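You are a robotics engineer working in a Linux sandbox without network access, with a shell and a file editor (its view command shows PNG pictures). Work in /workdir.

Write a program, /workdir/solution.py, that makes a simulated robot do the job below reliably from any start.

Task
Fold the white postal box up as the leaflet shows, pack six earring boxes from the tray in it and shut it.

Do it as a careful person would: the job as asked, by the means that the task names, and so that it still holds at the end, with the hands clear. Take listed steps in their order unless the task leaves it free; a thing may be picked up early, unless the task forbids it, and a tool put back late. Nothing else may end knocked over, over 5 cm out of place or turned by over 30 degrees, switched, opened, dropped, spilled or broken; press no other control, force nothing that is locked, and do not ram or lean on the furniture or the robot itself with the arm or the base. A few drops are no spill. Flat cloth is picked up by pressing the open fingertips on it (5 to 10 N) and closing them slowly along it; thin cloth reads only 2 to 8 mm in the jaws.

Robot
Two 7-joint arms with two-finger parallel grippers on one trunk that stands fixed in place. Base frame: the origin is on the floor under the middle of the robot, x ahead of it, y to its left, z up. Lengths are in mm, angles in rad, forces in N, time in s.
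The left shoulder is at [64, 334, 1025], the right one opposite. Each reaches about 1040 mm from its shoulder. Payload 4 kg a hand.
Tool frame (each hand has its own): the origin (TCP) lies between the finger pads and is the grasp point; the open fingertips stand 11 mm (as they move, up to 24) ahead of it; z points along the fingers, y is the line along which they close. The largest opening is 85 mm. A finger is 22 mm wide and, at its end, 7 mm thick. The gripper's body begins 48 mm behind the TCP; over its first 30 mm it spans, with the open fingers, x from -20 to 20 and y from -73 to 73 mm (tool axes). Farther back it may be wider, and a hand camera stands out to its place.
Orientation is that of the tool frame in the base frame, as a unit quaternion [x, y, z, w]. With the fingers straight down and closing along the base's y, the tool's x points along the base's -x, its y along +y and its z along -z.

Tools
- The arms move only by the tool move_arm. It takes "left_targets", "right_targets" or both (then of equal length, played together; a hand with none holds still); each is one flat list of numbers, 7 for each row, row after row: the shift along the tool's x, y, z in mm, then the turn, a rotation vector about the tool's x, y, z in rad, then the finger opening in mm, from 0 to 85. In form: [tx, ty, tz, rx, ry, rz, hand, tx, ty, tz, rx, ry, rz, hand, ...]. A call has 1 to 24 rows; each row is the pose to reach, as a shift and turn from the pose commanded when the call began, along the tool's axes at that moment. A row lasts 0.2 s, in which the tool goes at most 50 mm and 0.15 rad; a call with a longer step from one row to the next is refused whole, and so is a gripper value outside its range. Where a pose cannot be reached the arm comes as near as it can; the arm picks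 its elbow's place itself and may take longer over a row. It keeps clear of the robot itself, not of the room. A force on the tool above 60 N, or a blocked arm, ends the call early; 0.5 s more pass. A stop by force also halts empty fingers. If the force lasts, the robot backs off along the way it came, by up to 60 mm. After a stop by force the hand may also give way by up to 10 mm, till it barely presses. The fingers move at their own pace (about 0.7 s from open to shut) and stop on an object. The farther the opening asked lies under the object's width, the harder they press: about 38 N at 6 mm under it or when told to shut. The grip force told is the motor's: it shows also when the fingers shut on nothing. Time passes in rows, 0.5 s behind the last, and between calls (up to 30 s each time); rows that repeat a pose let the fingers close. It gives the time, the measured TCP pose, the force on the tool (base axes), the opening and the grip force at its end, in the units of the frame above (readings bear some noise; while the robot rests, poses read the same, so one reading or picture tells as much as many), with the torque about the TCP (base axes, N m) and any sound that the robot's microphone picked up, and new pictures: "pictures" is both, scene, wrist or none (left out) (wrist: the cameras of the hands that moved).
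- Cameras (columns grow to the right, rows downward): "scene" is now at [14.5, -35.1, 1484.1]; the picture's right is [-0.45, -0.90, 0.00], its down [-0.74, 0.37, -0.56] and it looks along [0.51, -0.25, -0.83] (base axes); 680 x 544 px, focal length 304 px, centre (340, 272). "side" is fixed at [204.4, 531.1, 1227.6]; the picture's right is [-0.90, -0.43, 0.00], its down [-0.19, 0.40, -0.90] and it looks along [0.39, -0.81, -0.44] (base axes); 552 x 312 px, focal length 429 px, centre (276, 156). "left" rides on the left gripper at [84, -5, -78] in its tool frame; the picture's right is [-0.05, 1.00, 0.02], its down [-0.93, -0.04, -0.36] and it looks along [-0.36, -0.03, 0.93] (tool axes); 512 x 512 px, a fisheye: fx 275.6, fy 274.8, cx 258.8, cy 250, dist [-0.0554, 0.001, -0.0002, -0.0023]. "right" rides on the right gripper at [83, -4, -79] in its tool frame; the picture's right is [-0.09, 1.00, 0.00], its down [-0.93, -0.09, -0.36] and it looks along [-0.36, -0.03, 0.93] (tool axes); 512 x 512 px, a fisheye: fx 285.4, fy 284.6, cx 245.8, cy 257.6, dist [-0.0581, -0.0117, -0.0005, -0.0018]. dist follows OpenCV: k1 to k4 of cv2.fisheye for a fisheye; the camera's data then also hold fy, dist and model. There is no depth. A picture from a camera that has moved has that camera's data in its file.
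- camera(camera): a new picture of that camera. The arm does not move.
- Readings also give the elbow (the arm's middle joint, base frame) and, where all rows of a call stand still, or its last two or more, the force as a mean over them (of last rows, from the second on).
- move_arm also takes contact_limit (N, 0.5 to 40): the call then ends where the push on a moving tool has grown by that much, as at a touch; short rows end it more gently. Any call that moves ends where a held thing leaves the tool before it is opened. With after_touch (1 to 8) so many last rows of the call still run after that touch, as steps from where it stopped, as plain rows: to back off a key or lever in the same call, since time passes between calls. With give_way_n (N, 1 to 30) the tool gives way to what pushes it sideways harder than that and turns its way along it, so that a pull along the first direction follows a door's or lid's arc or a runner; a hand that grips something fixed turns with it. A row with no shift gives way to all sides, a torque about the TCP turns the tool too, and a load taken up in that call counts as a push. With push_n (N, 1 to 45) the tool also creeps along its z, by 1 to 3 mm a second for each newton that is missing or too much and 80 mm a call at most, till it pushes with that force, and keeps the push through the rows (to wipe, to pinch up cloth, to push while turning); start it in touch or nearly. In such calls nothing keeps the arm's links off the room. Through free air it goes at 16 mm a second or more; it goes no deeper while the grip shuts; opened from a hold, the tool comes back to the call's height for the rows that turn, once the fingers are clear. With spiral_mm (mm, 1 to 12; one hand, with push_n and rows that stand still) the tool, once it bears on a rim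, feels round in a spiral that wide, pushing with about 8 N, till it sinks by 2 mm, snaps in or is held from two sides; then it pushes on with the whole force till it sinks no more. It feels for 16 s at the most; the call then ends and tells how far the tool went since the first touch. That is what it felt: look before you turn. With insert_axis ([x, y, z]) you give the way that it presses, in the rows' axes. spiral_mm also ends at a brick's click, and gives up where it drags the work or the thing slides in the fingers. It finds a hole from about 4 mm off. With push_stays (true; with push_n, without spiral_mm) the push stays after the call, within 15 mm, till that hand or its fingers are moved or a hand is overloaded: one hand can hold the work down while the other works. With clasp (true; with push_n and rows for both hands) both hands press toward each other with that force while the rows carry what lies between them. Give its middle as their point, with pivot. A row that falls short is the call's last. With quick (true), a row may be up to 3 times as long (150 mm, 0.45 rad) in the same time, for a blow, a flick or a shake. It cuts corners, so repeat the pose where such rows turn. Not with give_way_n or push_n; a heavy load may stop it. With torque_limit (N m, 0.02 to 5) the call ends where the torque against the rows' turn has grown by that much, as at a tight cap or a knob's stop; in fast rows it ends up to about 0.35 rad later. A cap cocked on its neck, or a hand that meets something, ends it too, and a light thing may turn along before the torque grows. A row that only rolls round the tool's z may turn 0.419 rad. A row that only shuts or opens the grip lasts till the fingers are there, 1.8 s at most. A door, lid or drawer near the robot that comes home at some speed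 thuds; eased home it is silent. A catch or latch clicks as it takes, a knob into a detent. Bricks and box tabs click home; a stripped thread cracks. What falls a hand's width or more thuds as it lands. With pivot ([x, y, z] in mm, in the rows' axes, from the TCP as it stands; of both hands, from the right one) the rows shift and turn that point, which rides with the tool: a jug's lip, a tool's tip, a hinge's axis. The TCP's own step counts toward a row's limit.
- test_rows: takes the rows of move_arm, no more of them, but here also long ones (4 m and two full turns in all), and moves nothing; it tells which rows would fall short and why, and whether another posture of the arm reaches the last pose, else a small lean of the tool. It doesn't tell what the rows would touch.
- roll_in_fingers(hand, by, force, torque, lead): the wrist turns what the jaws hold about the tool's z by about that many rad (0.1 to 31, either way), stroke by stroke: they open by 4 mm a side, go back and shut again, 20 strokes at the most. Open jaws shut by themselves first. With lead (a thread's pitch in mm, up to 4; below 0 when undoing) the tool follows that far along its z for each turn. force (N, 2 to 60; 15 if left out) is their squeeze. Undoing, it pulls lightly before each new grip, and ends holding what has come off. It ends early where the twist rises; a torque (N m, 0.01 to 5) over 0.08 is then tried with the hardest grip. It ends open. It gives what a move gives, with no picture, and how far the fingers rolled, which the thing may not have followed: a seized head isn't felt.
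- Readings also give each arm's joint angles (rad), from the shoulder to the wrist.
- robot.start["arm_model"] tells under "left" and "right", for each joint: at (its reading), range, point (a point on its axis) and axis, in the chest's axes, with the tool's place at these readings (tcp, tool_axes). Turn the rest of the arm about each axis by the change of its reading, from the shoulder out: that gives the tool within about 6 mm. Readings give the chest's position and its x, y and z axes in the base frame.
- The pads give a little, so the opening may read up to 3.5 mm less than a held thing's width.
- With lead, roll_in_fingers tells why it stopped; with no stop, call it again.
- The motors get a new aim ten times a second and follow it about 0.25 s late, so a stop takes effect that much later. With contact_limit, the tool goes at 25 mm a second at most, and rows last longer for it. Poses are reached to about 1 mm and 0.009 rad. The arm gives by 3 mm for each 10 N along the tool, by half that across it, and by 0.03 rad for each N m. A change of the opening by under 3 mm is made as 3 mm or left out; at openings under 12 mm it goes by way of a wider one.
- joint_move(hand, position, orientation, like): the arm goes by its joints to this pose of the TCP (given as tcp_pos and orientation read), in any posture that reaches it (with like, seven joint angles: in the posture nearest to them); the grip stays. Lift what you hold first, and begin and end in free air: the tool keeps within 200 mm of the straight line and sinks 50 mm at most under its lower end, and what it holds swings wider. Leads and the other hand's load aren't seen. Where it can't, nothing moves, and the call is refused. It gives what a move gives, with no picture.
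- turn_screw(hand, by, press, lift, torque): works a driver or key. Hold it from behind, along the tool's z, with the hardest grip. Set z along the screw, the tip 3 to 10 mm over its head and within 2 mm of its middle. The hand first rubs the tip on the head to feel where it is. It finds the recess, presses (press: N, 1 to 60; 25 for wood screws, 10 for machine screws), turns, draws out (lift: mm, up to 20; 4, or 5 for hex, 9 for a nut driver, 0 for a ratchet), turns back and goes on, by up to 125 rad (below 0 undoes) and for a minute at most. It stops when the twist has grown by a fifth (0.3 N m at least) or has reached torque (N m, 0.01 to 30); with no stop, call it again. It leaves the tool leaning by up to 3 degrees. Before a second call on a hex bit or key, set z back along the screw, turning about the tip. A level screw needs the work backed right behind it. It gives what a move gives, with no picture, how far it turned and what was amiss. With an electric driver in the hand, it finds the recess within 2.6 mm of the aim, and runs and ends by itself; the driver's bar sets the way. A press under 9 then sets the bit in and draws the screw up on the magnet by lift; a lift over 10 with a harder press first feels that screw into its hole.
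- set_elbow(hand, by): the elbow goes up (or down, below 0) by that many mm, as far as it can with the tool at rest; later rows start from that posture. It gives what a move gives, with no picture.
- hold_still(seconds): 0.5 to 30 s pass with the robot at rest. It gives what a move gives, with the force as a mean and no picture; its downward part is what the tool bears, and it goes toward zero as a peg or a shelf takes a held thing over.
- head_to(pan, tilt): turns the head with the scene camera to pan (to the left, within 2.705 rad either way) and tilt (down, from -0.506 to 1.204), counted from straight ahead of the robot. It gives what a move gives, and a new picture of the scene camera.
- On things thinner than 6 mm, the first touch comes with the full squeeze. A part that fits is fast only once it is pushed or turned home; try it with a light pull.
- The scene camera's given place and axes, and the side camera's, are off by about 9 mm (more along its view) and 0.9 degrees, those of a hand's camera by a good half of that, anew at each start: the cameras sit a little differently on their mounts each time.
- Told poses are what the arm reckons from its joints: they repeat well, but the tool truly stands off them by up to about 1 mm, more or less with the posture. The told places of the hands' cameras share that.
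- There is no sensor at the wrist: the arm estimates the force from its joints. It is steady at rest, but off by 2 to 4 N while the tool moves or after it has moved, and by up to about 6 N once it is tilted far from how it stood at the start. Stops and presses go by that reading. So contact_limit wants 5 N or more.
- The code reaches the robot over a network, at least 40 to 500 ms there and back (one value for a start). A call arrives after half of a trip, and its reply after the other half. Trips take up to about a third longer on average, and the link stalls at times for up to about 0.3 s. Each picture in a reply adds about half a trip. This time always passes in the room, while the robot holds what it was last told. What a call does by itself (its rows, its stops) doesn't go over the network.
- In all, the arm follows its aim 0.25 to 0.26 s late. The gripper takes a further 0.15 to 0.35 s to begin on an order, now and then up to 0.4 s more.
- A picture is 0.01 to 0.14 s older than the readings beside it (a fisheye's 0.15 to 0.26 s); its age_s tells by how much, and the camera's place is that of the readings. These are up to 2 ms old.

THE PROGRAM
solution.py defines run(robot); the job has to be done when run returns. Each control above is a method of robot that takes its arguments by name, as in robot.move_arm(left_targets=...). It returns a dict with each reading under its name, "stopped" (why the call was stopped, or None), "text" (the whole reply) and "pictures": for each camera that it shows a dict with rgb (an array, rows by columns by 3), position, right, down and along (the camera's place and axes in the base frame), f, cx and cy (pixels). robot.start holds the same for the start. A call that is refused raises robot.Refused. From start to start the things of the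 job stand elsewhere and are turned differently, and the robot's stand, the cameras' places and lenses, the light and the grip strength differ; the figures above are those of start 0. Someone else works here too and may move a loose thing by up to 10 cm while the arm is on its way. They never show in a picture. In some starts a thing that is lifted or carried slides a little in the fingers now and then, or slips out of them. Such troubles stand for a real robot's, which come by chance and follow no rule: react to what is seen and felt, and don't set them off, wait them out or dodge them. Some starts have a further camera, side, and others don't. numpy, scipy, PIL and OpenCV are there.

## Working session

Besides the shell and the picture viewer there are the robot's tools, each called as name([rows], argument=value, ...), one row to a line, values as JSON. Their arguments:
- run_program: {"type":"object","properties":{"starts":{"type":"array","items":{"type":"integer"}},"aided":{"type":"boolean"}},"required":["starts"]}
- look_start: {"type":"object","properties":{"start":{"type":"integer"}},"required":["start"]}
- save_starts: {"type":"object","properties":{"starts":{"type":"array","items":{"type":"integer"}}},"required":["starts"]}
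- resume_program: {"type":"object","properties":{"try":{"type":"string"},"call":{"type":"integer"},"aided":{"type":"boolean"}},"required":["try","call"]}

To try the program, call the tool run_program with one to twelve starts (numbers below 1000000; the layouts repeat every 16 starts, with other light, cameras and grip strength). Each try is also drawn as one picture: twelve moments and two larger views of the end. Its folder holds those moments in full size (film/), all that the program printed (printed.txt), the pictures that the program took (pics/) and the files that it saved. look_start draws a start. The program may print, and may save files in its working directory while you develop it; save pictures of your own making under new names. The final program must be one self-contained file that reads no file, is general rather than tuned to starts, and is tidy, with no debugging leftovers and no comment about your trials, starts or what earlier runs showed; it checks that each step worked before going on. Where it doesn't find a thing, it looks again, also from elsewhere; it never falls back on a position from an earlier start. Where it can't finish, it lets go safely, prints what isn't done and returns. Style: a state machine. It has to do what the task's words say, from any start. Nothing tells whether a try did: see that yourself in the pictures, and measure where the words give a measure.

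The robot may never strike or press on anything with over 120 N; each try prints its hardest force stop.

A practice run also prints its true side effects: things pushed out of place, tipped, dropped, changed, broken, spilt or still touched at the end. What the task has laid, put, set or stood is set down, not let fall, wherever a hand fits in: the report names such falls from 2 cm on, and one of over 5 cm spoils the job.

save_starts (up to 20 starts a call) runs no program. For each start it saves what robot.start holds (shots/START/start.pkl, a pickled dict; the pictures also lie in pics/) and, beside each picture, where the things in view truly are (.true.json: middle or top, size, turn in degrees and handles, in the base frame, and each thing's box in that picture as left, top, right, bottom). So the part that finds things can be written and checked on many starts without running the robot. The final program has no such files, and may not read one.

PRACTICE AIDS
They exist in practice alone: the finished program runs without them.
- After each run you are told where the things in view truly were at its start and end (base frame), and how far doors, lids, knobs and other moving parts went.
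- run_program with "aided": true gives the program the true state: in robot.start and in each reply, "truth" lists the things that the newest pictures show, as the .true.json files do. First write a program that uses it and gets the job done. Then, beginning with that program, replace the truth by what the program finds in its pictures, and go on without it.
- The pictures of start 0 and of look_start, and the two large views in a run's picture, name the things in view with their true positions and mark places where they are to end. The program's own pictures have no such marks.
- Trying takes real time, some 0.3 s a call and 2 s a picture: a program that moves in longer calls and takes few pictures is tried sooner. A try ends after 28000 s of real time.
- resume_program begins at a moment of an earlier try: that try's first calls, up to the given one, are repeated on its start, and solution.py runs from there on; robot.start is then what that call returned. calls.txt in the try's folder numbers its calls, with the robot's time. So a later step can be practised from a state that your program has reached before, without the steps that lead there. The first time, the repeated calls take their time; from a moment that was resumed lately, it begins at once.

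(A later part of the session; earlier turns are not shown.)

```bash
cd /workdir/dev; cat p5_job.py | sed -n 1,470p
```

```text
# ---------------------------------------------------------------- the job

PLACE = {'x': 20, 'y': 20, 'yaw': 5}
END = {'front': -1, 'back': 1}
MIDDLE = 57.  # u of the blank's middle
TRAVEL = 160.  # height at which the hands pass over the things on the table
BERTHS = [(29, 50, 180), (29, -50, 180), (-16, 50, 180), (-16, -50, 180), (-23, 0, -90), (32, 0, -90)]  # u, v, azimuth
CARRY = 45.  # height at which a case passes over the front wall
HEAD_VIEWS = (0, 0.98), (-0.5, 0.9), (0.5, 0.9)
STEPS = ['find_blank', 'calibrate', 'fold_first_side', 'fold_second_side', 'fold_front_ears', 'raise_front', 'roll_front',
         'lock_front', 'fold_back_ears', 'raise_back', 'fold_far_wing', 'fold_near_wing', 'fold_tuck', 'pick_case',
         'place_case', 'shut_lid', 'check_lid']
SHUT = {'back': 87, 'lid': 93, 'tuck': 87, 'left wing': 95, 'right wing': 95, 'left back ear': 92, 'right back ear': 92}
SPRUNG = [{'back': back, 'lid': lid, 'tuck': 55} for back, lid in ((40, 5), (50, 25), (52, 45))]
TRIES = 5


@dataclasses.dataclass
class Flap:
    """A part of the blank that one hand folds up from the table."""
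    name: str
    crease: tuple  # the point of its crease at which the hand works
    out: float  # the way in which it lies from there
    length: float
    gap: float  # the opening of the hand
    bite: float  # how far the hand is aimed into its cut edge

    def spots(self):
        """Where the fingers and the hand's camera need room."""
        return [(*(self.crease + (self.length + d) * toward(self.out) + k * toward(self.out + 90)), 20, edge)
                for d, width, edge in ((6, 30, 10), (28, 30, OVERHANG), (70, 45, OVERHANG), (125, 45, OVERHANG))
                for k in (-width, 0, width)]

    def behind(self, angle, r, press=0., up=0.):
        """The point of its outer face at r from the crease, as (outward, up)."""
        return r * cos(angle) + CARD / 2 * sin(angle) - press, CARD / 2 * (1 - cos(angle)) + r * sin(angle) + up


SIDES = {side: Flap(side + ' side', (0, 91.5 * s), 90 * s, 37, 50, 10) for side, s in SIGN.items()}
WINGS = {side: Flap(side + ' wing', (180, 88 * s), 90 * s, 26.5, 40, 11) for side, s in SIGN.items()}
FRONT = Flap('front', (-69, 0), 180, 79.2, 40, 6.5)
LID_SPOTS = (WINGS['left'].spots() + WINGS['right'].spots()
             + [(u, s * v, room, OVERHANG) for s in (1, -1)
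                for u, v, room in ((-95, 15, 20), (256, 135, 35), (264, 70, 18), (300, 25, 25))])


def front_chain(front, top, inner, r, off):
    """The point of the inner wall at r from its crease and off its middle plane, as (outward, up)."""
    point, angle = np.array([0, CARD / 2]), 0
    for length, fold in ((37, front), (6, top), (r, inner)):
        angle += fold
        point = point + length * toward(angle)
    return point + off * toward(angle - 90)


def both(part, value):
    return {f'{side} {part}': value for side in HANDS}


class Job:
    def __init__(self, robot):
        self.robot, self.arms = robot, Arms(robot)
        self.box, self.table = None, None
        self.mounts, self.sights, self.whites = {}, {}, {}  # of each camera: its error, its free view, the card's tint
        self.first = None  # the side that is folded first
        self.source, self.berth = None, None  # where the cases lie, and where the next one goes
        self.taken = None  # the pose at which the held case can be put back, and how high it is gripped
        self.others = None  # the cases that were left lying, and the box as it stood then
        self.fallen = None  # points near which a case may lie askew
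        self.packed, self.state, self.failed, self.failures = 0, STEPS[0], None, collections.Counter()

    # ---- looking

    def view(self, camera):
        arms = self.arms
        arms.wait(0.5)
        arms.take(self.robot.camera(camera=camera))
        solids = [solid for hand in HANDS for solid in
                  hand_solids(*arms.tool(hand), arms.gap(hand), None if hand == camera else arms.reply[hand + '_elbow'])]
        view = View(arms.reply['pictures'][camera], camera, self.mounts.get(camera), solids)
        if camera in HANDS:
            tcp, R = arms.tool(camera)
            self.sights[camera] = (view.eye - tcp) @ R, view.R @ [0, -sin(22), cos(22)] @ R
        return view

    def find_box(self, guesses, yaws, free, enough):
        """Look round with the head till enough of the box's outline is seen."""
        for pan, tilt in HEAD_VIEWS:
            self.robot.head_to(pan=pan, tilt=tilt)
            view = self.view('scene')
            box, _ = max((search_box(guess, view, yaws) for guess in guesses), key=lambda found: found[1])
            box, share = fit_box(box, [view], free, spans=(5, 3, 2.5))
            self.note('found', share=share)
            if share > enough:
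                self.box = box
                return
        raise Trouble('the box is not in sight')

    def expect(self, changes):
        self.box = self.box.changed(changes)

    def enough(self):
        """The share of the outline that a hand's camera has to find; less once the head has looked too."""
        return 0.2 if self.failures[self.state] else 0.32

    def confirm(self, hand):
        """A last look from where the hand is, before it touches the box."""
        box, share = fit_box(self.box, [self.view(hand)], {'x': 3, 'y': 3, 'yaw': 1, **self.box.walls(3)}, spans=(12, 6, 4))
        moved = np.linalg.norm(box.at(0, 0) - self.box.at(0, 0))
        self.note('confirm', share=share, moved=moved)
        if share < self.enough() or moved > 8:
            raise Trouble('the box has moved')
        self.expect({name: box[name] for name in PLACE})

    def look_down(self, hand, point, distance, azimuth=0):
        """A picture with the point in the middle of the part that the fingers leave free."""
        arms, (eye, sight) = self.arms, self.sights[hand]
        R = attitude(azimuth, 0, 0)
        tips = arms.within_reach(hand, point + R @ (finger_reach(85) * Z - eye - distance * sight))
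        arms.over(hand, np.r_[tips, azimuth, 0, 0, 85], self.clear())
        return self.view(hand)

    def inspect(self, hand, creases, point=(0, 0), distance=290):
        """Look down on the box: where it is, and how far these creases (name: least and most angle) are folded."""
        self.rise(hand)
        self.aside(OTHER[hand])
        failures = self.failures[self.state]
        view = self.look_down(hand, self.box.at(*(point + 35 * bool(failures) * toward(110 * failures))), distance)
        fits = []
        for box in self.box.stances():
            box, _ = fit_box(box, [view], {**PLACE, **box.walls(1.5), **dict.fromkeys(creases, 3)}, spans=(16, 8, 4))
            if creases:
                box = read_creases(box, view, self.table, creases)
            fits.append(fit_box(box, [view], {**PLACE, **dict.fromkeys(creases, 0.5)}, spans=(8, 4, 2.5)))
        box, share = max(fits, key=lambda fit: fit[1])
        self.note('inspect', shares=[round(fit[1], 2) for fit in fits], angles={name: box[name] for name in creases})
        if share < self.enough():
            raise Trouble('the box is not as expected')
        self.box = box
        return view

    def require(self, name, least, most):
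        if not least <= self.box[name] <= most:
            raise Trouble(f'the {name} stands at {self.box[name]:.0f} degrees')

    def map_table(self):
        self.aside(*HANDS)
        self.robot.head_to(pan=HEAD_VIEWS[0][0], tilt=HEAD_VIEWS[0][1])
        self.table = Table(self.view('scene'), self.box)

    # ---- moving about the box

    def pose(self, hand, point, azimuth, lean=(0, 0), gap=0., box=None):
        """A hand's pose from its values in the box's axes."""
        box = box or self.box
        at = box.at(*point)
        return np.r_[at, self.arms.azimuth(hand, at, azimuth + box['yaw']), turn(Z, box['yaw'])[:2, :2] @ lean, gap]

    def clear(self):
        return self.box['z'] + max(TRAVEL, self.box.height() + 30)

    def aside(self, *hands):
        self.arms.aside(*hands, z=self.clear())

    def rise(self, hand):
        self.arms.rise(hand, self.clear())

    def reach(self, hand, pose, height=None, look=False):
        """Go to the pose from above."""
        self.arms.over(hand, pose, self.box['z'] + height if height else self.clear())
        if look:
            point = self.box.local(pose[:3])
            self.arms.glide({hand: changed(pose, z=max(pose[2], self.box['z'] + 90))})
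            self.confirm(hand)
            pose = np.r_[self.box.at(*point), pose[3:]]
        self.arms.settle(hand, pose)

    def hold(self, hand, point, away):
        """Hold the card down at this point, with the hand leaning away from the work and toward its own side."""
        own = 90 * SIGN[hand] - self.box['yaw']
        self.reach(hand, self.pose(hand, (*point, 13), own, 20 * unit(0.4 * toward(away) + toward(own))), look=True)
        self.note('elbow', hand, at=np.array(self.arms.reply[hand + '_elbow']))
        self.arms.raise_elbow(hand)  # out of the other arm's way
        self.note('elbow', hand, at=np.array(self.arms.reply[hand + '_elbow']), q=np.array(self.arms.reply[hand + '_joint angles']))
        self.arms.press(hand)
        self.note('hold', hand)

    def pinch(self, hand, point, azimuth, thickness):
        """Take a wall between the fingers."""
        self.reach(hand, self.pose(hand, point, azimuth, gap=34), look=True)
        self.arms.grip(hand, 0)
        self.note('pinch', hand)
        if abs(self.arms.gap(hand) - thickness) > 0.7 * thickness:
            raise Trouble('the wall is not between the fingers')

    def make_room(self, spots):
        """Slide the box by a standing wall to where it lies handy and these spots round it have room."""
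        self.map_table()
        outline = [(u, v, 18, OVERHANG) for u, v in self.box.footprint()] + [(0, 0, 0, 100)]
        start = self.box['x'], self.box['y'], 90 + wrap(self.box['yaw'] - 90)
        goal = self.table.best_place(outline + spots)
        self.note('room', now=self.table.cost(start, outline + spots), best=self.table.cost(goal, outline + spots), goal=goal)
        if self.table.cost(start, outline + spots) < self.table.cost(goal, outline + spots) + 60:
            return
        self.set_upright()
        boxes = [self.box.changed(dict(zip(PLACE, place))) for place in self.table.way(start, goal, outline)]

        def way(hand, point, azimuth, _):
            return [self.pose(hand, point + Z / 2, azimuth, box=box) for box in boxes]

        grips = [(hand, (*SIDES[self.first].crease, 12), azimuth, CARD) for hand in HANDS for azimuth in (0, 180)]
        grip = min(grips, key=lambda grip: sum(self.arms.strain(grip[0], pose) + abs(pose[3]) / 100 for pose in way(*grip)))
        if self.box['front'] > 80:
            grip = 'right', (-66, 0, 24 if self.berth else 12), -90, 3 * CARD
        self.pinch(*grip)
        self.arms.move(grip[0], way(*grip), step=16, swing=5)
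        self.box = boxes[-1]
        self.note('slid', grip[0])
        self.arms.grip(grip[0], 34)
        self.inspect(grip[0], {}, (40, 0))
        if np.linalg.norm(self.box.at(0, 0)[:2] - goal[:2]) > 10 or abs(self.box['yaw'] - goal[2]) > 6:
            raise Trouble('the box has not come along')

    # ---- folding

    def against(self, hand, flap, points):
        """Poses with the flanks of both fingers at these points (outward, up) from the flap's crease."""
        return [self.pose(hand, (*(flap.crease + (d + 11) * toward(flap.out)), w), flap.out, gap=flap.gap) for d, w in points]

    def lift(self, hand, flap):
        """Press against the flap's cut edge and take it up by friction to 60 degrees."""
        arms, length, bite = self.arms, flap.length, flap.bite
        if self.box[flap.name] > 25:
            self.reach(hand, self.against(hand, flap, [flap.behind(self.box[flap.name], length, -10, -10)])[0])
            return
        self.reach(hand, self.against(hand, flap, [(length + 6, 7)])[0])
        arms.move(hand, self.against(hand, flap, [(length + 5, -2), (length - 5, -2)]), step=4)
        outward = toward(flap.out + self.box['yaw'])
        off = np.clip(arms.give(hand)[:2] @ outward - 5, -4, 4)
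        self.note('edge', hand, off=off)
        self.expect({'x': self.box['x'] + off * outward[0], 'y': self.box['y'] + off * outward[1]})
        first = math.degrees(12 / length)
        loosen = [flap.behind(a, length, bite * cos(a), -0.6 * bite * sin(a)) for a in (first / 2, first, first, first / 2)]
        arms.move(hand, self.against(hand, flap, [(length - bite, -2)] * 2 + loosen + [(length + 4, 5)]), step=4)
        self.note('first', hand)
        arc = [flap.behind(a, length, np.interp(a, (10, 25), (bite, 0.7 * bite)) * cos(a), -4 * sin(a))
               for a in (10, 20, 30, 45, 60)]
        arms.move(hand, self.against(hand, flap, [(length + 4, -1)] + [(length - bite, -1)] * 2 + arc), step=4 + length / 30)
        self.note('lift', hand)
        if arms.give(hand)[2] > 6:
            raise Trouble(f'the {flap.name} is jammed')

    def overfold(self, hand, flap, top):
        """Fold the lifted flap far over and keep it there, so that it springs back to upright."""
        r = 0.76 * flap.length
        way = [flap.behind(75, flap.length, 2, -7), flap.behind(90, r, 2)]
        way += [flap.behind(a, r - 5 * cos(a), 2 * sin(a), 1.5 * cos(a)) for a in np.linspace(105, top, 6)]
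        self.arms.move(hand, self.against(hand, flap, way), step=5)
        self.note('top', hand)
        self.arms.wait(10)
        way = [flap.behind(a, r) for a in (140, 120, 100)] + [flap.behind(90, r, -22)]
        self.arms.move(hand, self.against(hand, flap, way), step=10)
        self.expect({flap.name: 0.58 * top})
        self.note('rest', hand)

    def side_strain(self, side, hand):
        flap = SIDES[side]
        pose = self.against(hand, flap, [(flap.length, 0)])[0]
        across = max(0, -SIGN[hand] * sin(pose[3]) - 0.2)
        return self.arms.strain(hand, pose) + 100 * across + abs(pose[3] - self.arms.outward(hand, pose)) / 100

    def fold_side(self, side):
        flap = SIDES[side]
        hand = min(HANDS, key=lambda hand: self.side_strain(side, hand))
        self.note('side', side=side, hand=hand)
        self.aside(hand)
        apart = SIGN[hand] * sin(self.box['yaw'])
        flap = dataclasses.replace(flap, crease=(20 * apart, flap.crease[1]))
        self.hold(OTHER[hand], (-40 * apart, -40 * SIGN[side]), -flap.out)
        self.lift(hand, flap)
        self.overfold(hand, flap, 161 + 2 * self.failures[self.state])
        ears = [side + ' front ear', side + ' back ear']
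        self.expect(dict.fromkeys(ears, -30))
        self.inspect(hand, {flap.name: (0, 115), **dict.fromkeys(ears, (-50, 15))}, (0, 40 * SIGN[side]))
        self.require(flap.name, 82, 112)

    def fold_ear(self, hand, side, end):
        """Swing an ear far in with the shut fingers."""
        su, sv = END[end], SIGN[side]

        def behind(angle, r, clear=0.):
            normal = toward(90 - angle)
            u, v = (66, 91.5) + r * toward(-angle) + (CARD / 2 + clear) * normal + (11, 7) * np.tanh(4 * normal)
            return self.pose(hand, (su * u, sv * v, 14), 90 - 90 * su)

        name = f'{side} {end} ear'
        if self.box[name] >= 80:
            return
        self.reach(hand, behind(-55, 36, 8), height=70)
        self.arms.move(hand, [behind(a, np.interp(a, (60, 110), (38, 26))) for a in np.linspace(-55, 157, 20)], step=10)
        self.note('ear top', hand)
        self.arms.wait(10)
        self.arms.move(hand, [behind(a, 30, 3) for a in range(140, 50, -20)], step=20)
        self.expect({name: 94})
        self.note('ear rest', hand)

    def right_side(self, hand, side):
        """Set a side that has been drawn aside upright again, by a pinch."""
        self.reach(hand, self.pose(hand, (-38, SIDES[side].crease[1], 14), 180, gap=34), height=70)
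        self.arms.grip(hand, 0)
        self.note('nudge', hand)
        self.arms.grip(hand, 20)
        self.note('nudged', hand)

    def check_ears(self, hand, end):
        self.inspect(hand, {**both('side', (60, 105)), **both(end + ' ear', (-45, 115))}, (30 * END[end], 0))
        for side in HANDS:
            self.require(side + ' side', 82, 112)
            self.require(f'{side} {end} ear', 80, 120)

    def corner(self, hand, point, lean, gap):
        """The pose with the fingers' corners that face the box's middle at this point (u, w)."""
        u, w = point + 11 * SIGN[hand] * toward(-lean)
        return self.pose(hand, (u, 0, w), 90 - 90 * SIGN[hand], (lean, 0), gap)

    def on_lid(self, back, rise, r=95, lean=35, off=0):
        """The left hand's pose on the lid's outer face, at r from its crease."""
        off += CARD / 2 + max(0, 22 * sin(lean - rise))
        point = (69, CARD / 2) + 37 * toward(back) + r * toward(180 - rise) + off * toward(90 - rise)
        return self.corner('left', point, lean, 50)

    def tuck_in(self, first):
        """With the left hand on the lid at this rise, the right guides the flap in; then the left presses the lid home."""
        arms = self.arms

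        def at_tuck(*points):
            return [self.corner('right', np.array(point), -3, 50) for point in points]

        arms.move('right', at_tuck((-130, 90), (-100, 56)), step=20)
        for rise, u in ((first, -55.5), (9, -52), (9, -49), (9, -46)):
            arms.move('left', self.on_lid(90, rise), step=5)
            self.note('low', 'left', 'right')
            arms.move('right', at_tuck((-80, 56), (-72, 52), (-65, 47), (u, 43.5)), step=4)
            self.note('pushed', 'left', 'right')
            arms.move('left', [self.on_lid(90, angle) for angle in np.linspace(rise, 5, 4)], step=3)
            self.note('in', 'left', 'right')
            arms.move('right', at_tuck((-85, 50)), step=5)
            self.note('freed', 'left', 'right')
            if arms.give('left')[2] < 7.5:
                arms.move('left', [self.on_lid(90, 0), self.on_lid(90, 0, off=-1)], step=3)
                self.note('shut', 'left', 'right')
                return
        raise Trouble('the flap does not go in')

    def set_upright(self):
        """Press the floor back down if the box rests on its open lid."""
        if self.box['on lid']:
            angles = np.linspace(self.box['back'] + 20, -4, 8)
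            way = [self.pose('right', (69 - 60 * cos(a) + 8 * sin(a), 0, 6 + 60 * sin(a)), -90, (0.2 * a, 0)) for a in angles]
            self.aside('left')
            self.reach('right', way[0], look=True)
            self.arms.move('right', way, step=6)
            self.note('untipped', 'right')
            self.expect({'on lid': 0})
            self.inspect_lid('right')
            if self.box['on lid']:
                raise Trouble('the box does not stay upright')

    def inspect_lid(self, hand, creases=()):
        return self.inspect(hand, {'back': (0, 70), **dict(creases)}, (130, 0), 330)

    def fold_wing(self, side):
        """The right hand presses the open lid to the table, which tips the box up, and the left folds the wing."""
        flap, s, arms = WINGS[side], SIGN[side], self.arms
        self.make_room(LID_SPOTS)
        way = [self.pose('right', (69 + 85 * cos(a) - 8 * sin(a), -35 * s, 12 + 85 * sin(a)), 0, (-28, 0))
               for a in np.linspace(10 if self.box['on lid'] else self.box['back'] + 20, 2, 8)]
        self.reach('right', way[0], look=True)
        arms.move('right', way, step=10)
        arms.press('right')
        self.note('tipped', 'right')
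        self.expect({'on lid': 1})
        self.lift('left', flap)
        self.overfold('left', flap, 163 + 3 * self.failures[self.state])
        self.inspect_lid('left', {flap.name: (0, 120)})
        self.require(flap.name, 90, 125)

    def set_down(self, pose):
        """Lower the held case at this pose till it stands, and let go."""
        arms = self.arms
        arms.over('right', pose, self.box['z'] + CARRY + self.taken[1])
        height = arms.touch_down('right', self.box['z'] - 5)
        self.note('down', 'right')
        if height > self.box['z'] + TRAY_FLOOR + self.taken[1] + 11 and pose is not self.taken[0]:
            raise Trouble('something lies where the earring box should go')
        arms.move('right', changed(arms.aim['right'], z=height + 0.3))
        arms.grip('right', CASE_SIDE + 6)
        self.taken = None
        arms.move('right', changed(arms.aim['right'], z=self.box['z'] + 50), step=15)

    def holds_case(self, play=4):
        return abs(self.arms.gap('right') - CASE_SIDE) < play and self.arms.reply['right_grip_force'] > 5

    def cases_in(self, view, point, reach):
        return find_cases(view, self.whites[view.name], self.box['z'] + TRAY_FLOOR + CASE_HEIGHT, square(point, reach))

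    def unpacked(self, view, point, reach):
        return [case for case in self.cases_in(view, point, reach) if not self.box.holds(case)]

    def cases_show(self):
        return bool(self.cases_in(self.view('scene'), self.box.at(0, 0), 130))

    def easiest(self, view, wanted, cases):
        """The wanted case with most room for the fingers and a free way, with the hand's azimuth in place of its yaw."""
        def bother(grip):
            others = [case for case in cases if np.linalg.norm(case[:2] - grip[:2]) > 1]
            prints, beyond = finger_prints(grip, grip[2] + 90), finger_prints(grip, grip[2] + 90, (36, 41))
            rim = np.maximum(0, (tint(view.from_above(self.box['z'] + TRAY_RIM, beyond[None])[0]) - self.whites['right'])[..., 0])
            way = np.linspace(grip[:2], self.box.at(0, 0)[:2], 30)
            return (max(0, 4 - clearance(prints, others)) + max(0, 10 - self.box.from_walls(prints)) + 10 * rim.mean()
                    + max(0, 1 - clearance(way, others) / 20) + abs(grip[2] - self.box['yaw'] + 150) / 200)

        return min((np.r_[case[:2], wrap(case[2], 45) + quarter] for case in wanted for quarter in (-90, 0)), key=bother)

    def find_askew(self):
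        """Look at the fallen case from four sides; gives its middle and axes, or nothing if it lies flat and free."""
        white, top, about = self.whites['right'], self.box['z'] + TRAY_FLOOR + CASE_HEIGHT, np.mean(self.fallen, 0)
        cases, before = self.others
        others = [self.box.carried(case, before) if before.holds(case) else case for case in cases]
        grid = square(about, 260)
        blue, _ = stray_map(self.look_down('right', np.r_[about, top], 300), white, top, grid, others)
        near = np.min([np.linalg.norm(grid - point, axis=2) for point in self.fallen], 0) < 90
        likely = cv2.GaussianBlur(blue * np.where(near, 1, 0.1) * (self.table.inland(grid) > 0), (0, 0), 12)
        if likely.max() < 0.005:
            raise Trouble('the fallen earring box is not in sight')
        point = grid.reshape(-1, 2)[likely.argmax()]
        views = [self.look_down('right', np.r_[point + off * toward(azimuth + 90), top], 240, azimuth)
                 for azimuth in (45, -45) for off in (130, -130)]
        with open('fallen.pkl', 'ab') as f: pickle.dump((self.robot.n, white, self.box.values, point, others), f)  # dev
        middle, R, misfit = fit_fallen(views, white, self.box, point, others)
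        self.note('fallen', point=self.box.local([*point, top]), middle=self.box.local(middle), tilt=math.degrees(math.acos(R[2, 2])), misfit=misfit)
        if misfit > 0.5:
            raise Trouble('it is not clear how the fallen earring box lies')
        against_box = self.box.from_walls([middle[:2]]) < 42 and not self.box.holds(middle)
        return (middle, R) if middle[2] > top - 4 or R[2, 2] < cos(12) or against_box else None

    def lay_flat(self, middle, R):
        """Take up a case that lies in any way, and lay it on a bare spot of the table."""
        arms, hand = self.arms, 'right'

        def bother(grip):
            walls = self.box.from_walls(finger_prints(grip, grip[2] + 90, (26, 34)))
            return max(0, 7 - walls) + 20 * abs(toward(grip[2] + 90) @ R[:2, 2]) + np.linalg.norm(grip[:2] - middle[:2]) / 4

        azimuths = [wrap(bearing(axis) - 45, 90) - 45 for axis in R.T[:2]]
        grip = min((np.r_[middle[:2] + off * toward(a), a] for a in azimuths for off in range(-9, 10)), key=bother)
        self.reach(hand, np.r_[grip[:2], middle[2] + 32, grip[2], 0, 0, CASE_SIDE + 13])
        height = arms.lower(hand, np.clip(self.box['z'] + TRAY_RIM, middle[2] - 7, middle[2] - 3))
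        arms.move(hand, changed(arms.aim[hand], z=height + 1.5))
        arms.grip(hand, CASE_SIDE - 3.5)
        self.note('gripped', hand, force=arms.reply['right_grip_force'])
        if not self.holds_case():
            raise Trouble('the fallen earring box is not between the fingers')
        tilt = 30 + wrap(bearing([R[2, 2], R[:2, 2] @ toward(grip[2])]) - 30, 90)
        spot = self.table.bare_spot(self.box)
        self.fallen = np.linspace(middle[:2], spot, 10)
        self.taken = np.r_[spot, self.box['z'], 90, 0, -np.clip(tilt, -20, 50), arms.aim[hand][6]], 30
        self.note('lay', tilt=tilt, at=spot)
        arms.shift(hand, 50 * Z, step=10)
        if not self.holds_case():
```

```bash
cd /workdir/dev; cat p3_search.py p4_arms.py
```

```text
def silhouette(box, eye):
    """The cells of the table that the box hides from the eye."""
    mask = np.zeros(GRID.shape[:2], np.uint8)
    for name, (R, t) in box.frames().items():
        corners = cast(PANELS[name][3] @ R[:, :2].T + t, eye, box['z'])
        cv2.fillPoly(mask, [np.round(16 * cells(corners)[:, ::-1]).astype(np.int32)], 1, shift=4)
    return mask > 0


def slopes(image, blur):
    return np.dstack(np.gradient(cv2.GaussianBlur(image.astype(np.float32), (0, 0), blur)))


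def search_box(box, view, yaws):
    """Look all over the table for the box's outline at these turns; gives the box there and how well it matches."""
    rgb, seen = view.from_above(box['z'])
    edges = slopes(np.log(rgb.min(2) + 10), 1.2) * seen[..., None]
    edges /= np.linalg.norm(edges, axis=2, keepdims=True) + 0.04
    best, found = -1., box
    for yaw in yaws:
        shape = slopes(silhouette(box.changed({'yaw': yaw}), view.eye), 1.)
        left, top, width, height = cv2.boundingRect(shape.any(2).astype(np.uint8))
        match = cv2.matchTemplate(edges, shape[top:top + height, left:left + width], cv2.TM_CCORR)
        _, score, _, (column, row) = cv2.minMaxLoc(match / np.linalg.norm(shape, axis=2).sum())
        if score > best:
            best = score
            found = box.changed({'x': box['x'] + CELL * (row - top), 'y': box['y'] + CELL * (column - left), 'yaw': yaw})
    return found, best


# ---------------------------------------------------------------- the table

HANDY = (450, -50, 90)  # the place (x, y, yaw) at which both arms reach round the box
OVERHANG = -1000  # the way to the table's edge that is asked of a spot which may lie beyond it


class Table:
    """The table's front edge, and how far each spot is from the things that stand on it."""

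    def __init__(self, view, box):
        rgb, seen = view.from_above(box['z'])
        red, green, blue = np.log(cv2.GaussianBlur(rgb, (0, 0), 0.7) + 8).transpose(2, 0, 1)
        colour = np.dstack([red - green, blue - green, 0.3 * green])
        from_box = CELL * ndimage.distance_transform_edt(~silhouette(box, view.eye))
        around = seen & (from_box > 10) & (from_box < 60)
        bare = around & (np.linalg.norm(colour - np.median(colour[around], 0), axis=2) < 0.08)
        x, y = ((GRID - box.at(0, 0)[:2]) / 300).transpose(2, 0, 1)
        terms = np.dstack([np.ones_like(x), x, y, x * x, x * y, y * y])
        for reach in (120, 240, 400):
            A = terms[bare]
            shading = terms @ np.linalg.solve(A.T @ A + np.diag([0, 5, 5, 50, 50, 50]), A.T @ colour[bare])
            bare = (np.linalg.norm(colour - shading, axis=2) < 0.085) & (from_box < reach)
            bare = ndimage.binary_propagation(around & bare, mask=ndimage.binary_opening(bare, iterations=2))
        columns = np.flatnonzero(bare.sum(0) > 25)
        front = GRID[bare[:, columns].argmax(0), columns]
        lines = [np.polyfit((a[1], b[1]), (a[0], b[0]), 1) for a in front[::4] for b in front[::4] if b[1] - a[1] > 100]
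        if not lines:
            raise Trouble('the table is not in sight')
        self.edge = max(lines, key=lambda line: (np.abs(np.polyval(line, front[:, 1]) - front[:, 0]) < 6).sum())
        things = ndimage.binary_opening(~bare & (from_box > 9) & (self.inland(GRID) > 15), np.ones((3, 3)))
        self.space = CELL * (ndimage.distance_transform_edt(~things) - ndimage.distance_transform_edt(things))

    def inland(self, points):
        return points[..., 0] - np.polyval(self.edge, points[..., 1])

    def room(self, points):
        return ndimage.map_coordinates(self.space, np.moveaxis(cells(points), -1, 0), order=1, mode='nearest')

    def crowding(self, places, spots):
        """For each place (x, y, yaw) of the box, how much its spots (u, v, room, way to the edge) lack."""
        places, spots = np.asarray(places, float)[..., None, :], np.asarray(spots, float)
        at = (places[..., 0] + 1j * places[..., 1]
              + (spots[:, 0] + 1j * spots[:, 1]) * np.exp(1j * np.radians(places[..., 2])))
        points = np.stack([at.real, at.imag], -1)
        return np.maximum(0, np.maximum(spots[:, 2] - self.room(points), spots[:, 3] - self.inland(points)))

    def cost(self, places, spots):
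        """Low where the box has room and lies handy: before the robot, with its lid to the left."""
        return (self.crowding(places, spots) ** 2).sum(-1) + ((np.subtract(places, HANDY) / (8, 20, 1.5)) ** 2).sum(-1)

    def best_place(self, spots):
        places = np.mgrid[400:600:5, -260:140:5, 65:116:5].reshape(3, -1).T
        return places[np.argmin(np.concatenate([self.cost(part, spots) for part in np.array_split(places, 20)]))]

    def bare_spot(self, box):
        """A point near the box, away from its lid, with room all round it."""
        def worth(point):
            room = min(self.room(point[None])[0], self.inland(point), box.from_walls([point]) - 20, 60)
            return room - np.linalg.norm(point - box.at(-150, 0)[:2]) / 20

        spots = [(u, v) for u in range(-250, 1, 10) for v in range(-200, 201, 10) if u < -90 or abs(v) > 110]
        return max((box.at(*spot)[:2] for spot in spots), key=worth)

    def way(self, start, goal, spots, steps=16):
        """Places along which the box can slide from start to goal clear of everything."""
        def strain(middle):
            places = np.vstack([start, middle.reshape(-1, 3), goal])
            passed = np.vstack([places[1:-1], (places[1:] + places[:-1]) / 2])
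            return np.r_[(np.diff(places, axis=0) * (1, 1, 3)).ravel(), self.crowding(passed, spots).ravel()]

        middle = optimize.least_squares(strain, np.linspace(start, goal, steps + 1)[1:-1].ravel(), max_nfev=40).x
        return np.vstack([start, middle.reshape(-1, 3), goal])

# ---------------------------------------------------------------- the arms
# A hand's pose is [x, y, z, azimuth, lean x, lean y, gap]: the point midway between the finger ends, the way
# that the hand's camera stands out, how far the hand leans toward x and y, and the opening.

ARM, HAND = 680., 330.  # the longest easy stretch from shoulder to wrist, and the way from there to the finger ends
AT_EASE = [0.4, 0.15, 0.7, 1.8, -0.1, 1.3, -0.8]  # joint angles of an arm that stands aside


def attitude(azimuth, lean_x, lean_y):
    return turn([-lean_y, lean_x, 0], 1.) @ turn(Z, azimuth) @ np.diag([1., -1., -1.])


def tool_frame(pose):
    R = attitude(*pose[3:6])
    return pose[:3] - R[:, 2] * finger_reach(pose[6]), R


def changed(pose, **values):
    pose = np.array(pose, float)
    for name, value in values.items():
        pose[{'z': 2, 'azimuth': 3, 'lean': slice(4, 6), 'gap': 6}[name]] = value
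    return pose


class Arms:
    def __init__(self, robot):
        self.robot, self.reply, self.clicks = robot, robot.start, 0
        self.shoulder, self.aim = {}, {}
        for hand in HANDS:
            joint = np.array(robot.start['arm_model'][hand]['point'][1]) @ np.array(self.reply['chest axes'])
            self.shoulder[hand] = joint + self.reply['chest position']
            roll = SIGN[hand] * math.degrees(self.reply[hand + '_joint angles'][6])
            azimuth = self.outward(hand, self.reply[hand + '_tcp_pos']) - roll
            self.aim[hand] = changed(np.zeros(7), azimuth=azimuth, gap=np.clip(self.gap(hand), 0, 85))
            self.aim[hand] = self.measured(hand)

    def outward(self, hand, point):
        """The azimuth in the middle of the wrist's range."""
        return bearing(np.asarray(point)[:2] - self.shoulder[hand][:2])

    def azimuth(self, hand, point, wanted):
        middle = self.outward(hand, point)
        return middle + wrap(wanted - middle)

    def strain(self, hand, pose):
        """How far the pose lies beyond what the arm reaches with ease."""
        wrist = pose[:3] - HAND * attitude(*pose[3:6])[:, 2]
        distance = np.linalg.norm(wrist - self.shoulder[hand])
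        return max(0, abs(pose[3] - self.outward(hand, pose)) - 150) + max(0, distance - ARM, 290 - distance)

    def within_reach(self, hand, point):
        """The nearest point at that height which the upright hand reaches."""
        stretch = point + HAND * Z - self.shoulder[hand]
        excess = np.linalg.norm(stretch[:2]) - math.sqrt(ARM ** 2 - stretch[2] ** 2)
        return point - max(0, excess) * np.r_[unit(stretch[:2]), 0]

    def gap(self, hand):
        return self.reply[hand + '_finger_gap']

    def force(self, hand):
        return np.array(self.reply[hand + '_ft_force'], float)

    def tool(self, hand):
        return np.array(self.reply[hand + '_tcp_pos']), Rotation.from_quat(self.reply[hand + '_orientation']).as_matrix()

    def measured(self, hand):
        (tcp, R), (azimuth, gap) = self.tool(hand), self.aim[hand][[3, 6]]
        lean = math.degrees(math.atan2(np.hypot(*R[:2, 2]), -R[2, 2])) * toward(bearing(-R[:, 2]))
        azimuth += wrap(bearing(turn([lean[1], -lean[0], 0], 1.) @ R[:, 0]) - azimuth)
        return np.r_[tcp + R[:, 2] * finger_reach(gap), azimuth, lean, gap]

    def give(self, hand):
        """How far the hand is held off its aim; the arm is springy, so this shows even a light push."""
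        return (self.measured(hand) - self.aim[hand])[:3]

    def take(self, reply):
        self.reply = {**self.reply, **reply}
        self.clicks += sum(line.count('click') for line in reply['text'].split('\n') if line.startswith('heard'))

    def wait(self, seconds):
        self.take(self.robot.hold_still(seconds=seconds))

    def play(self, rows, **options):
        """One call of move_arm through these poses; tells why it stopped, if it did."""
        for hand, poses in rows.items():
            origin, axes = tool_frame(self.aim[hand])
            options[hand + '_targets'] = [
                float(value) for pose, (tcp, R) in zip(poses, map(tool_frame, poses))
                for value in (*(tcp - origin) @ axes, *Rotation.from_matrix(axes.T @ R).as_rotvec(), pose[6])]
        self.take(self.robot.move_arm(pictures='none', **options))
        for hand, poses in rows.items():
            self.aim[hand] = poses[-1]
            if self.reply['stopped'] or 'push_n' in options or np.linalg.norm(self.give(hand)) > 15:
                self.aim[hand] = self.measured(hand)
        return self.reply['stopped']

    def together(self, ways, step=45., swing=8., **options):
        """Move the hands through their poses, by step mm and swing degrees a row at most."""
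        ways = {hand: np.vstack([self.aim[hand], way]) for hand, way in ways.items()}
        legs = {hand: np.diff(way, axis=0) for hand, way in ways.items()}
        counts = 1
        for leg in legs.values():
            turned = np.linalg.norm(leg[:, 3:6], axis=1)
            shifted = np.linalg.norm(leg[:, :3], axis=1) + 0.45 * turned + 0.2 * np.abs(leg[:, 6])
            counts = np.maximum(counts, np.ceil(np.maximum(shifted / step, turned / swing)).astype(int))
        rows = {hand: [way[i] + legs[hand][i] * (k + 1) / n for i, n in enumerate(counts) for k in range(n)]
                for hand, way in ways.items()}
        part, done = {hand: poses[:24] for hand, poses in rows.items()}, 24
        stopped = self.play(part, **options)
        if stopped and 'left the tool' in stopped:  # also told when card that a finger pushes slides off it
            behind = sum(np.linalg.norm(np.array(part[hand])[:, :6] - self.aim[hand][:6], axis=1) for hand in part)
            done = min(np.argmin(behind) + 1, counts.sum() - 1)
        elif stopped and 'contact_limit' in options:
            return True
        elif stopped:
            raise Trouble(stopped)
        return done < counts.sum() and self.together({hand: rows[hand][done:] for hand in rows}, step, swing, **options)

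    def move(self, hand, way, **options):
        return self.together({hand: way}, **options)

    def shift(self, hand, by, **options):
        return self.move(hand, self.aim[hand] + np.r_[by, 0, 0, 0, 0], **options)

    def grip(self, hand, gap):
        self.move(hand, [changed(self.aim[hand], gap=gap)] * 4)

    def glide(self, ways):
        """A move in free air, after which the hands are where they are aimed."""
        for _ in range(2):
            self.together(ways)
            self.aim.update({hand: self.measured(hand) for hand in ways})
            ends = {hand: np.atleast_2d(way)[-1] for hand, way in ways.items()}
            ways = {hand: end for hand, end in ends.items() if np.linalg.norm(self.aim[hand] - end) > 15}
            if not ways:
                return
        raise Trouble('a hand does not get to its place')

    def rise(self, hand, z):
        if self.aim[hand][2] < z - 5:
            self.glide({hand: changed(self.aim[hand], z=z)})

    def over(self, hand, pose, z):
        """Go up to the height z, then across to above the pose; the wrist turns well away from the other hand."""
        here, there = (changed(p, z=max(z, p[2])) for p in (self.aim[hand], pose))
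        way = [here, there]
        if abs(here[3] - there[3]) > 30:
            s = SIGN[hand]
            clear = s * self.aim[OTHER[hand]][1] + 250
            way[1:1] = [np.r_[max(p[0], 430), s * clear, p[2:]] for p in (here, there) if s * p[1] < clear]
        self.glide({hand: way})

    def aside(self, *hands, z):
        """Go up to the height z, then out of the way."""
        ways = {hand: [changed(self.aim[hand], z=max(z, self.aim[hand][2])),
                       np.r_[self.shoulder[hand] + (350, 50 * SIGN[hand], 0), 60 * SIGN[hand], 0, 0, 85]] for hand in hands}
        ways = {hand: way for hand, way in ways.items() if np.linalg.norm(way[1] - self.aim[hand]) > 20}
        if ways:
            self.glide(ways)
        for hand in hands:
            self.unwind(hand)

    def unwind(self, hand):
        """Bring an arm that stands aside into a posture in which its joints have room both ways."""
        if np.abs(np.subtract(self.reply[hand + '_joint angles'], AT_EASE)).max() > 1:
            tcp, R = tool_frame(self.aim[hand])
            with contextlib.suppress(self.robot.Refused):
                self.take(self.robot.joint_move(hand=hand, position=tcp.tolist(), like=AT_EASE,
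                                                orientation=Rotation.from_matrix(R).as_quat().tolist()))

    def raise_elbow(self, hand):
        with contextlib.suppress(self.robot.Refused):
            self.take(self.robot.set_elbow(hand=hand, by=150))

    def settle(self, hand, pose, **options):
        """Go exactly to a pose that should be free."""
        self.move(hand, pose, **options)
        miss = np.linalg.norm(self.measured(hand)[:3] - pose[:3])
        if miss > 4:
            raise Trouble(f'something is in the way of the {hand} hand')
        if miss > 0.7:
            self.aim[hand] = self.measured(hand)
            self.move(hand, pose)

    def press(self, hand, force=40):
        """Press on what is just below, without pushing it sideways, and keep pressing."""
        free = self.force(hand)
        if not self.shift(hand, -20 * Z, contact_limit=6):
            raise Trouble('there is nothing to hold down')
        self.move(hand, [self.aim[hand]] * 5, push_n=force, push_stays=True)
        eased = self.aim[hand] + np.r_[(self.force(hand) - free)[:2] / 1.8, np.zeros(5)]
        self.move(hand, [eased] * 5, push_n=force, push_stays=True)

    def lower(self, hand, lowest):
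        """Lower the hand till it meets something or is that low, and give its height."""
        while self.move(hand, changed(self.aim[hand], z=lowest), contact_limit=6):
            self.shift(hand, -3 * Z)
            if self.give(hand)[2] > 1.5:
                return self.measured(hand)[2]
        return lowest

    def touch_down(self, hand, lowest):
        height = self.lower(hand, lowest)
        if height <= lowest:
            raise Trouble('the hand meets nothing where the box was seen')
        return height
```

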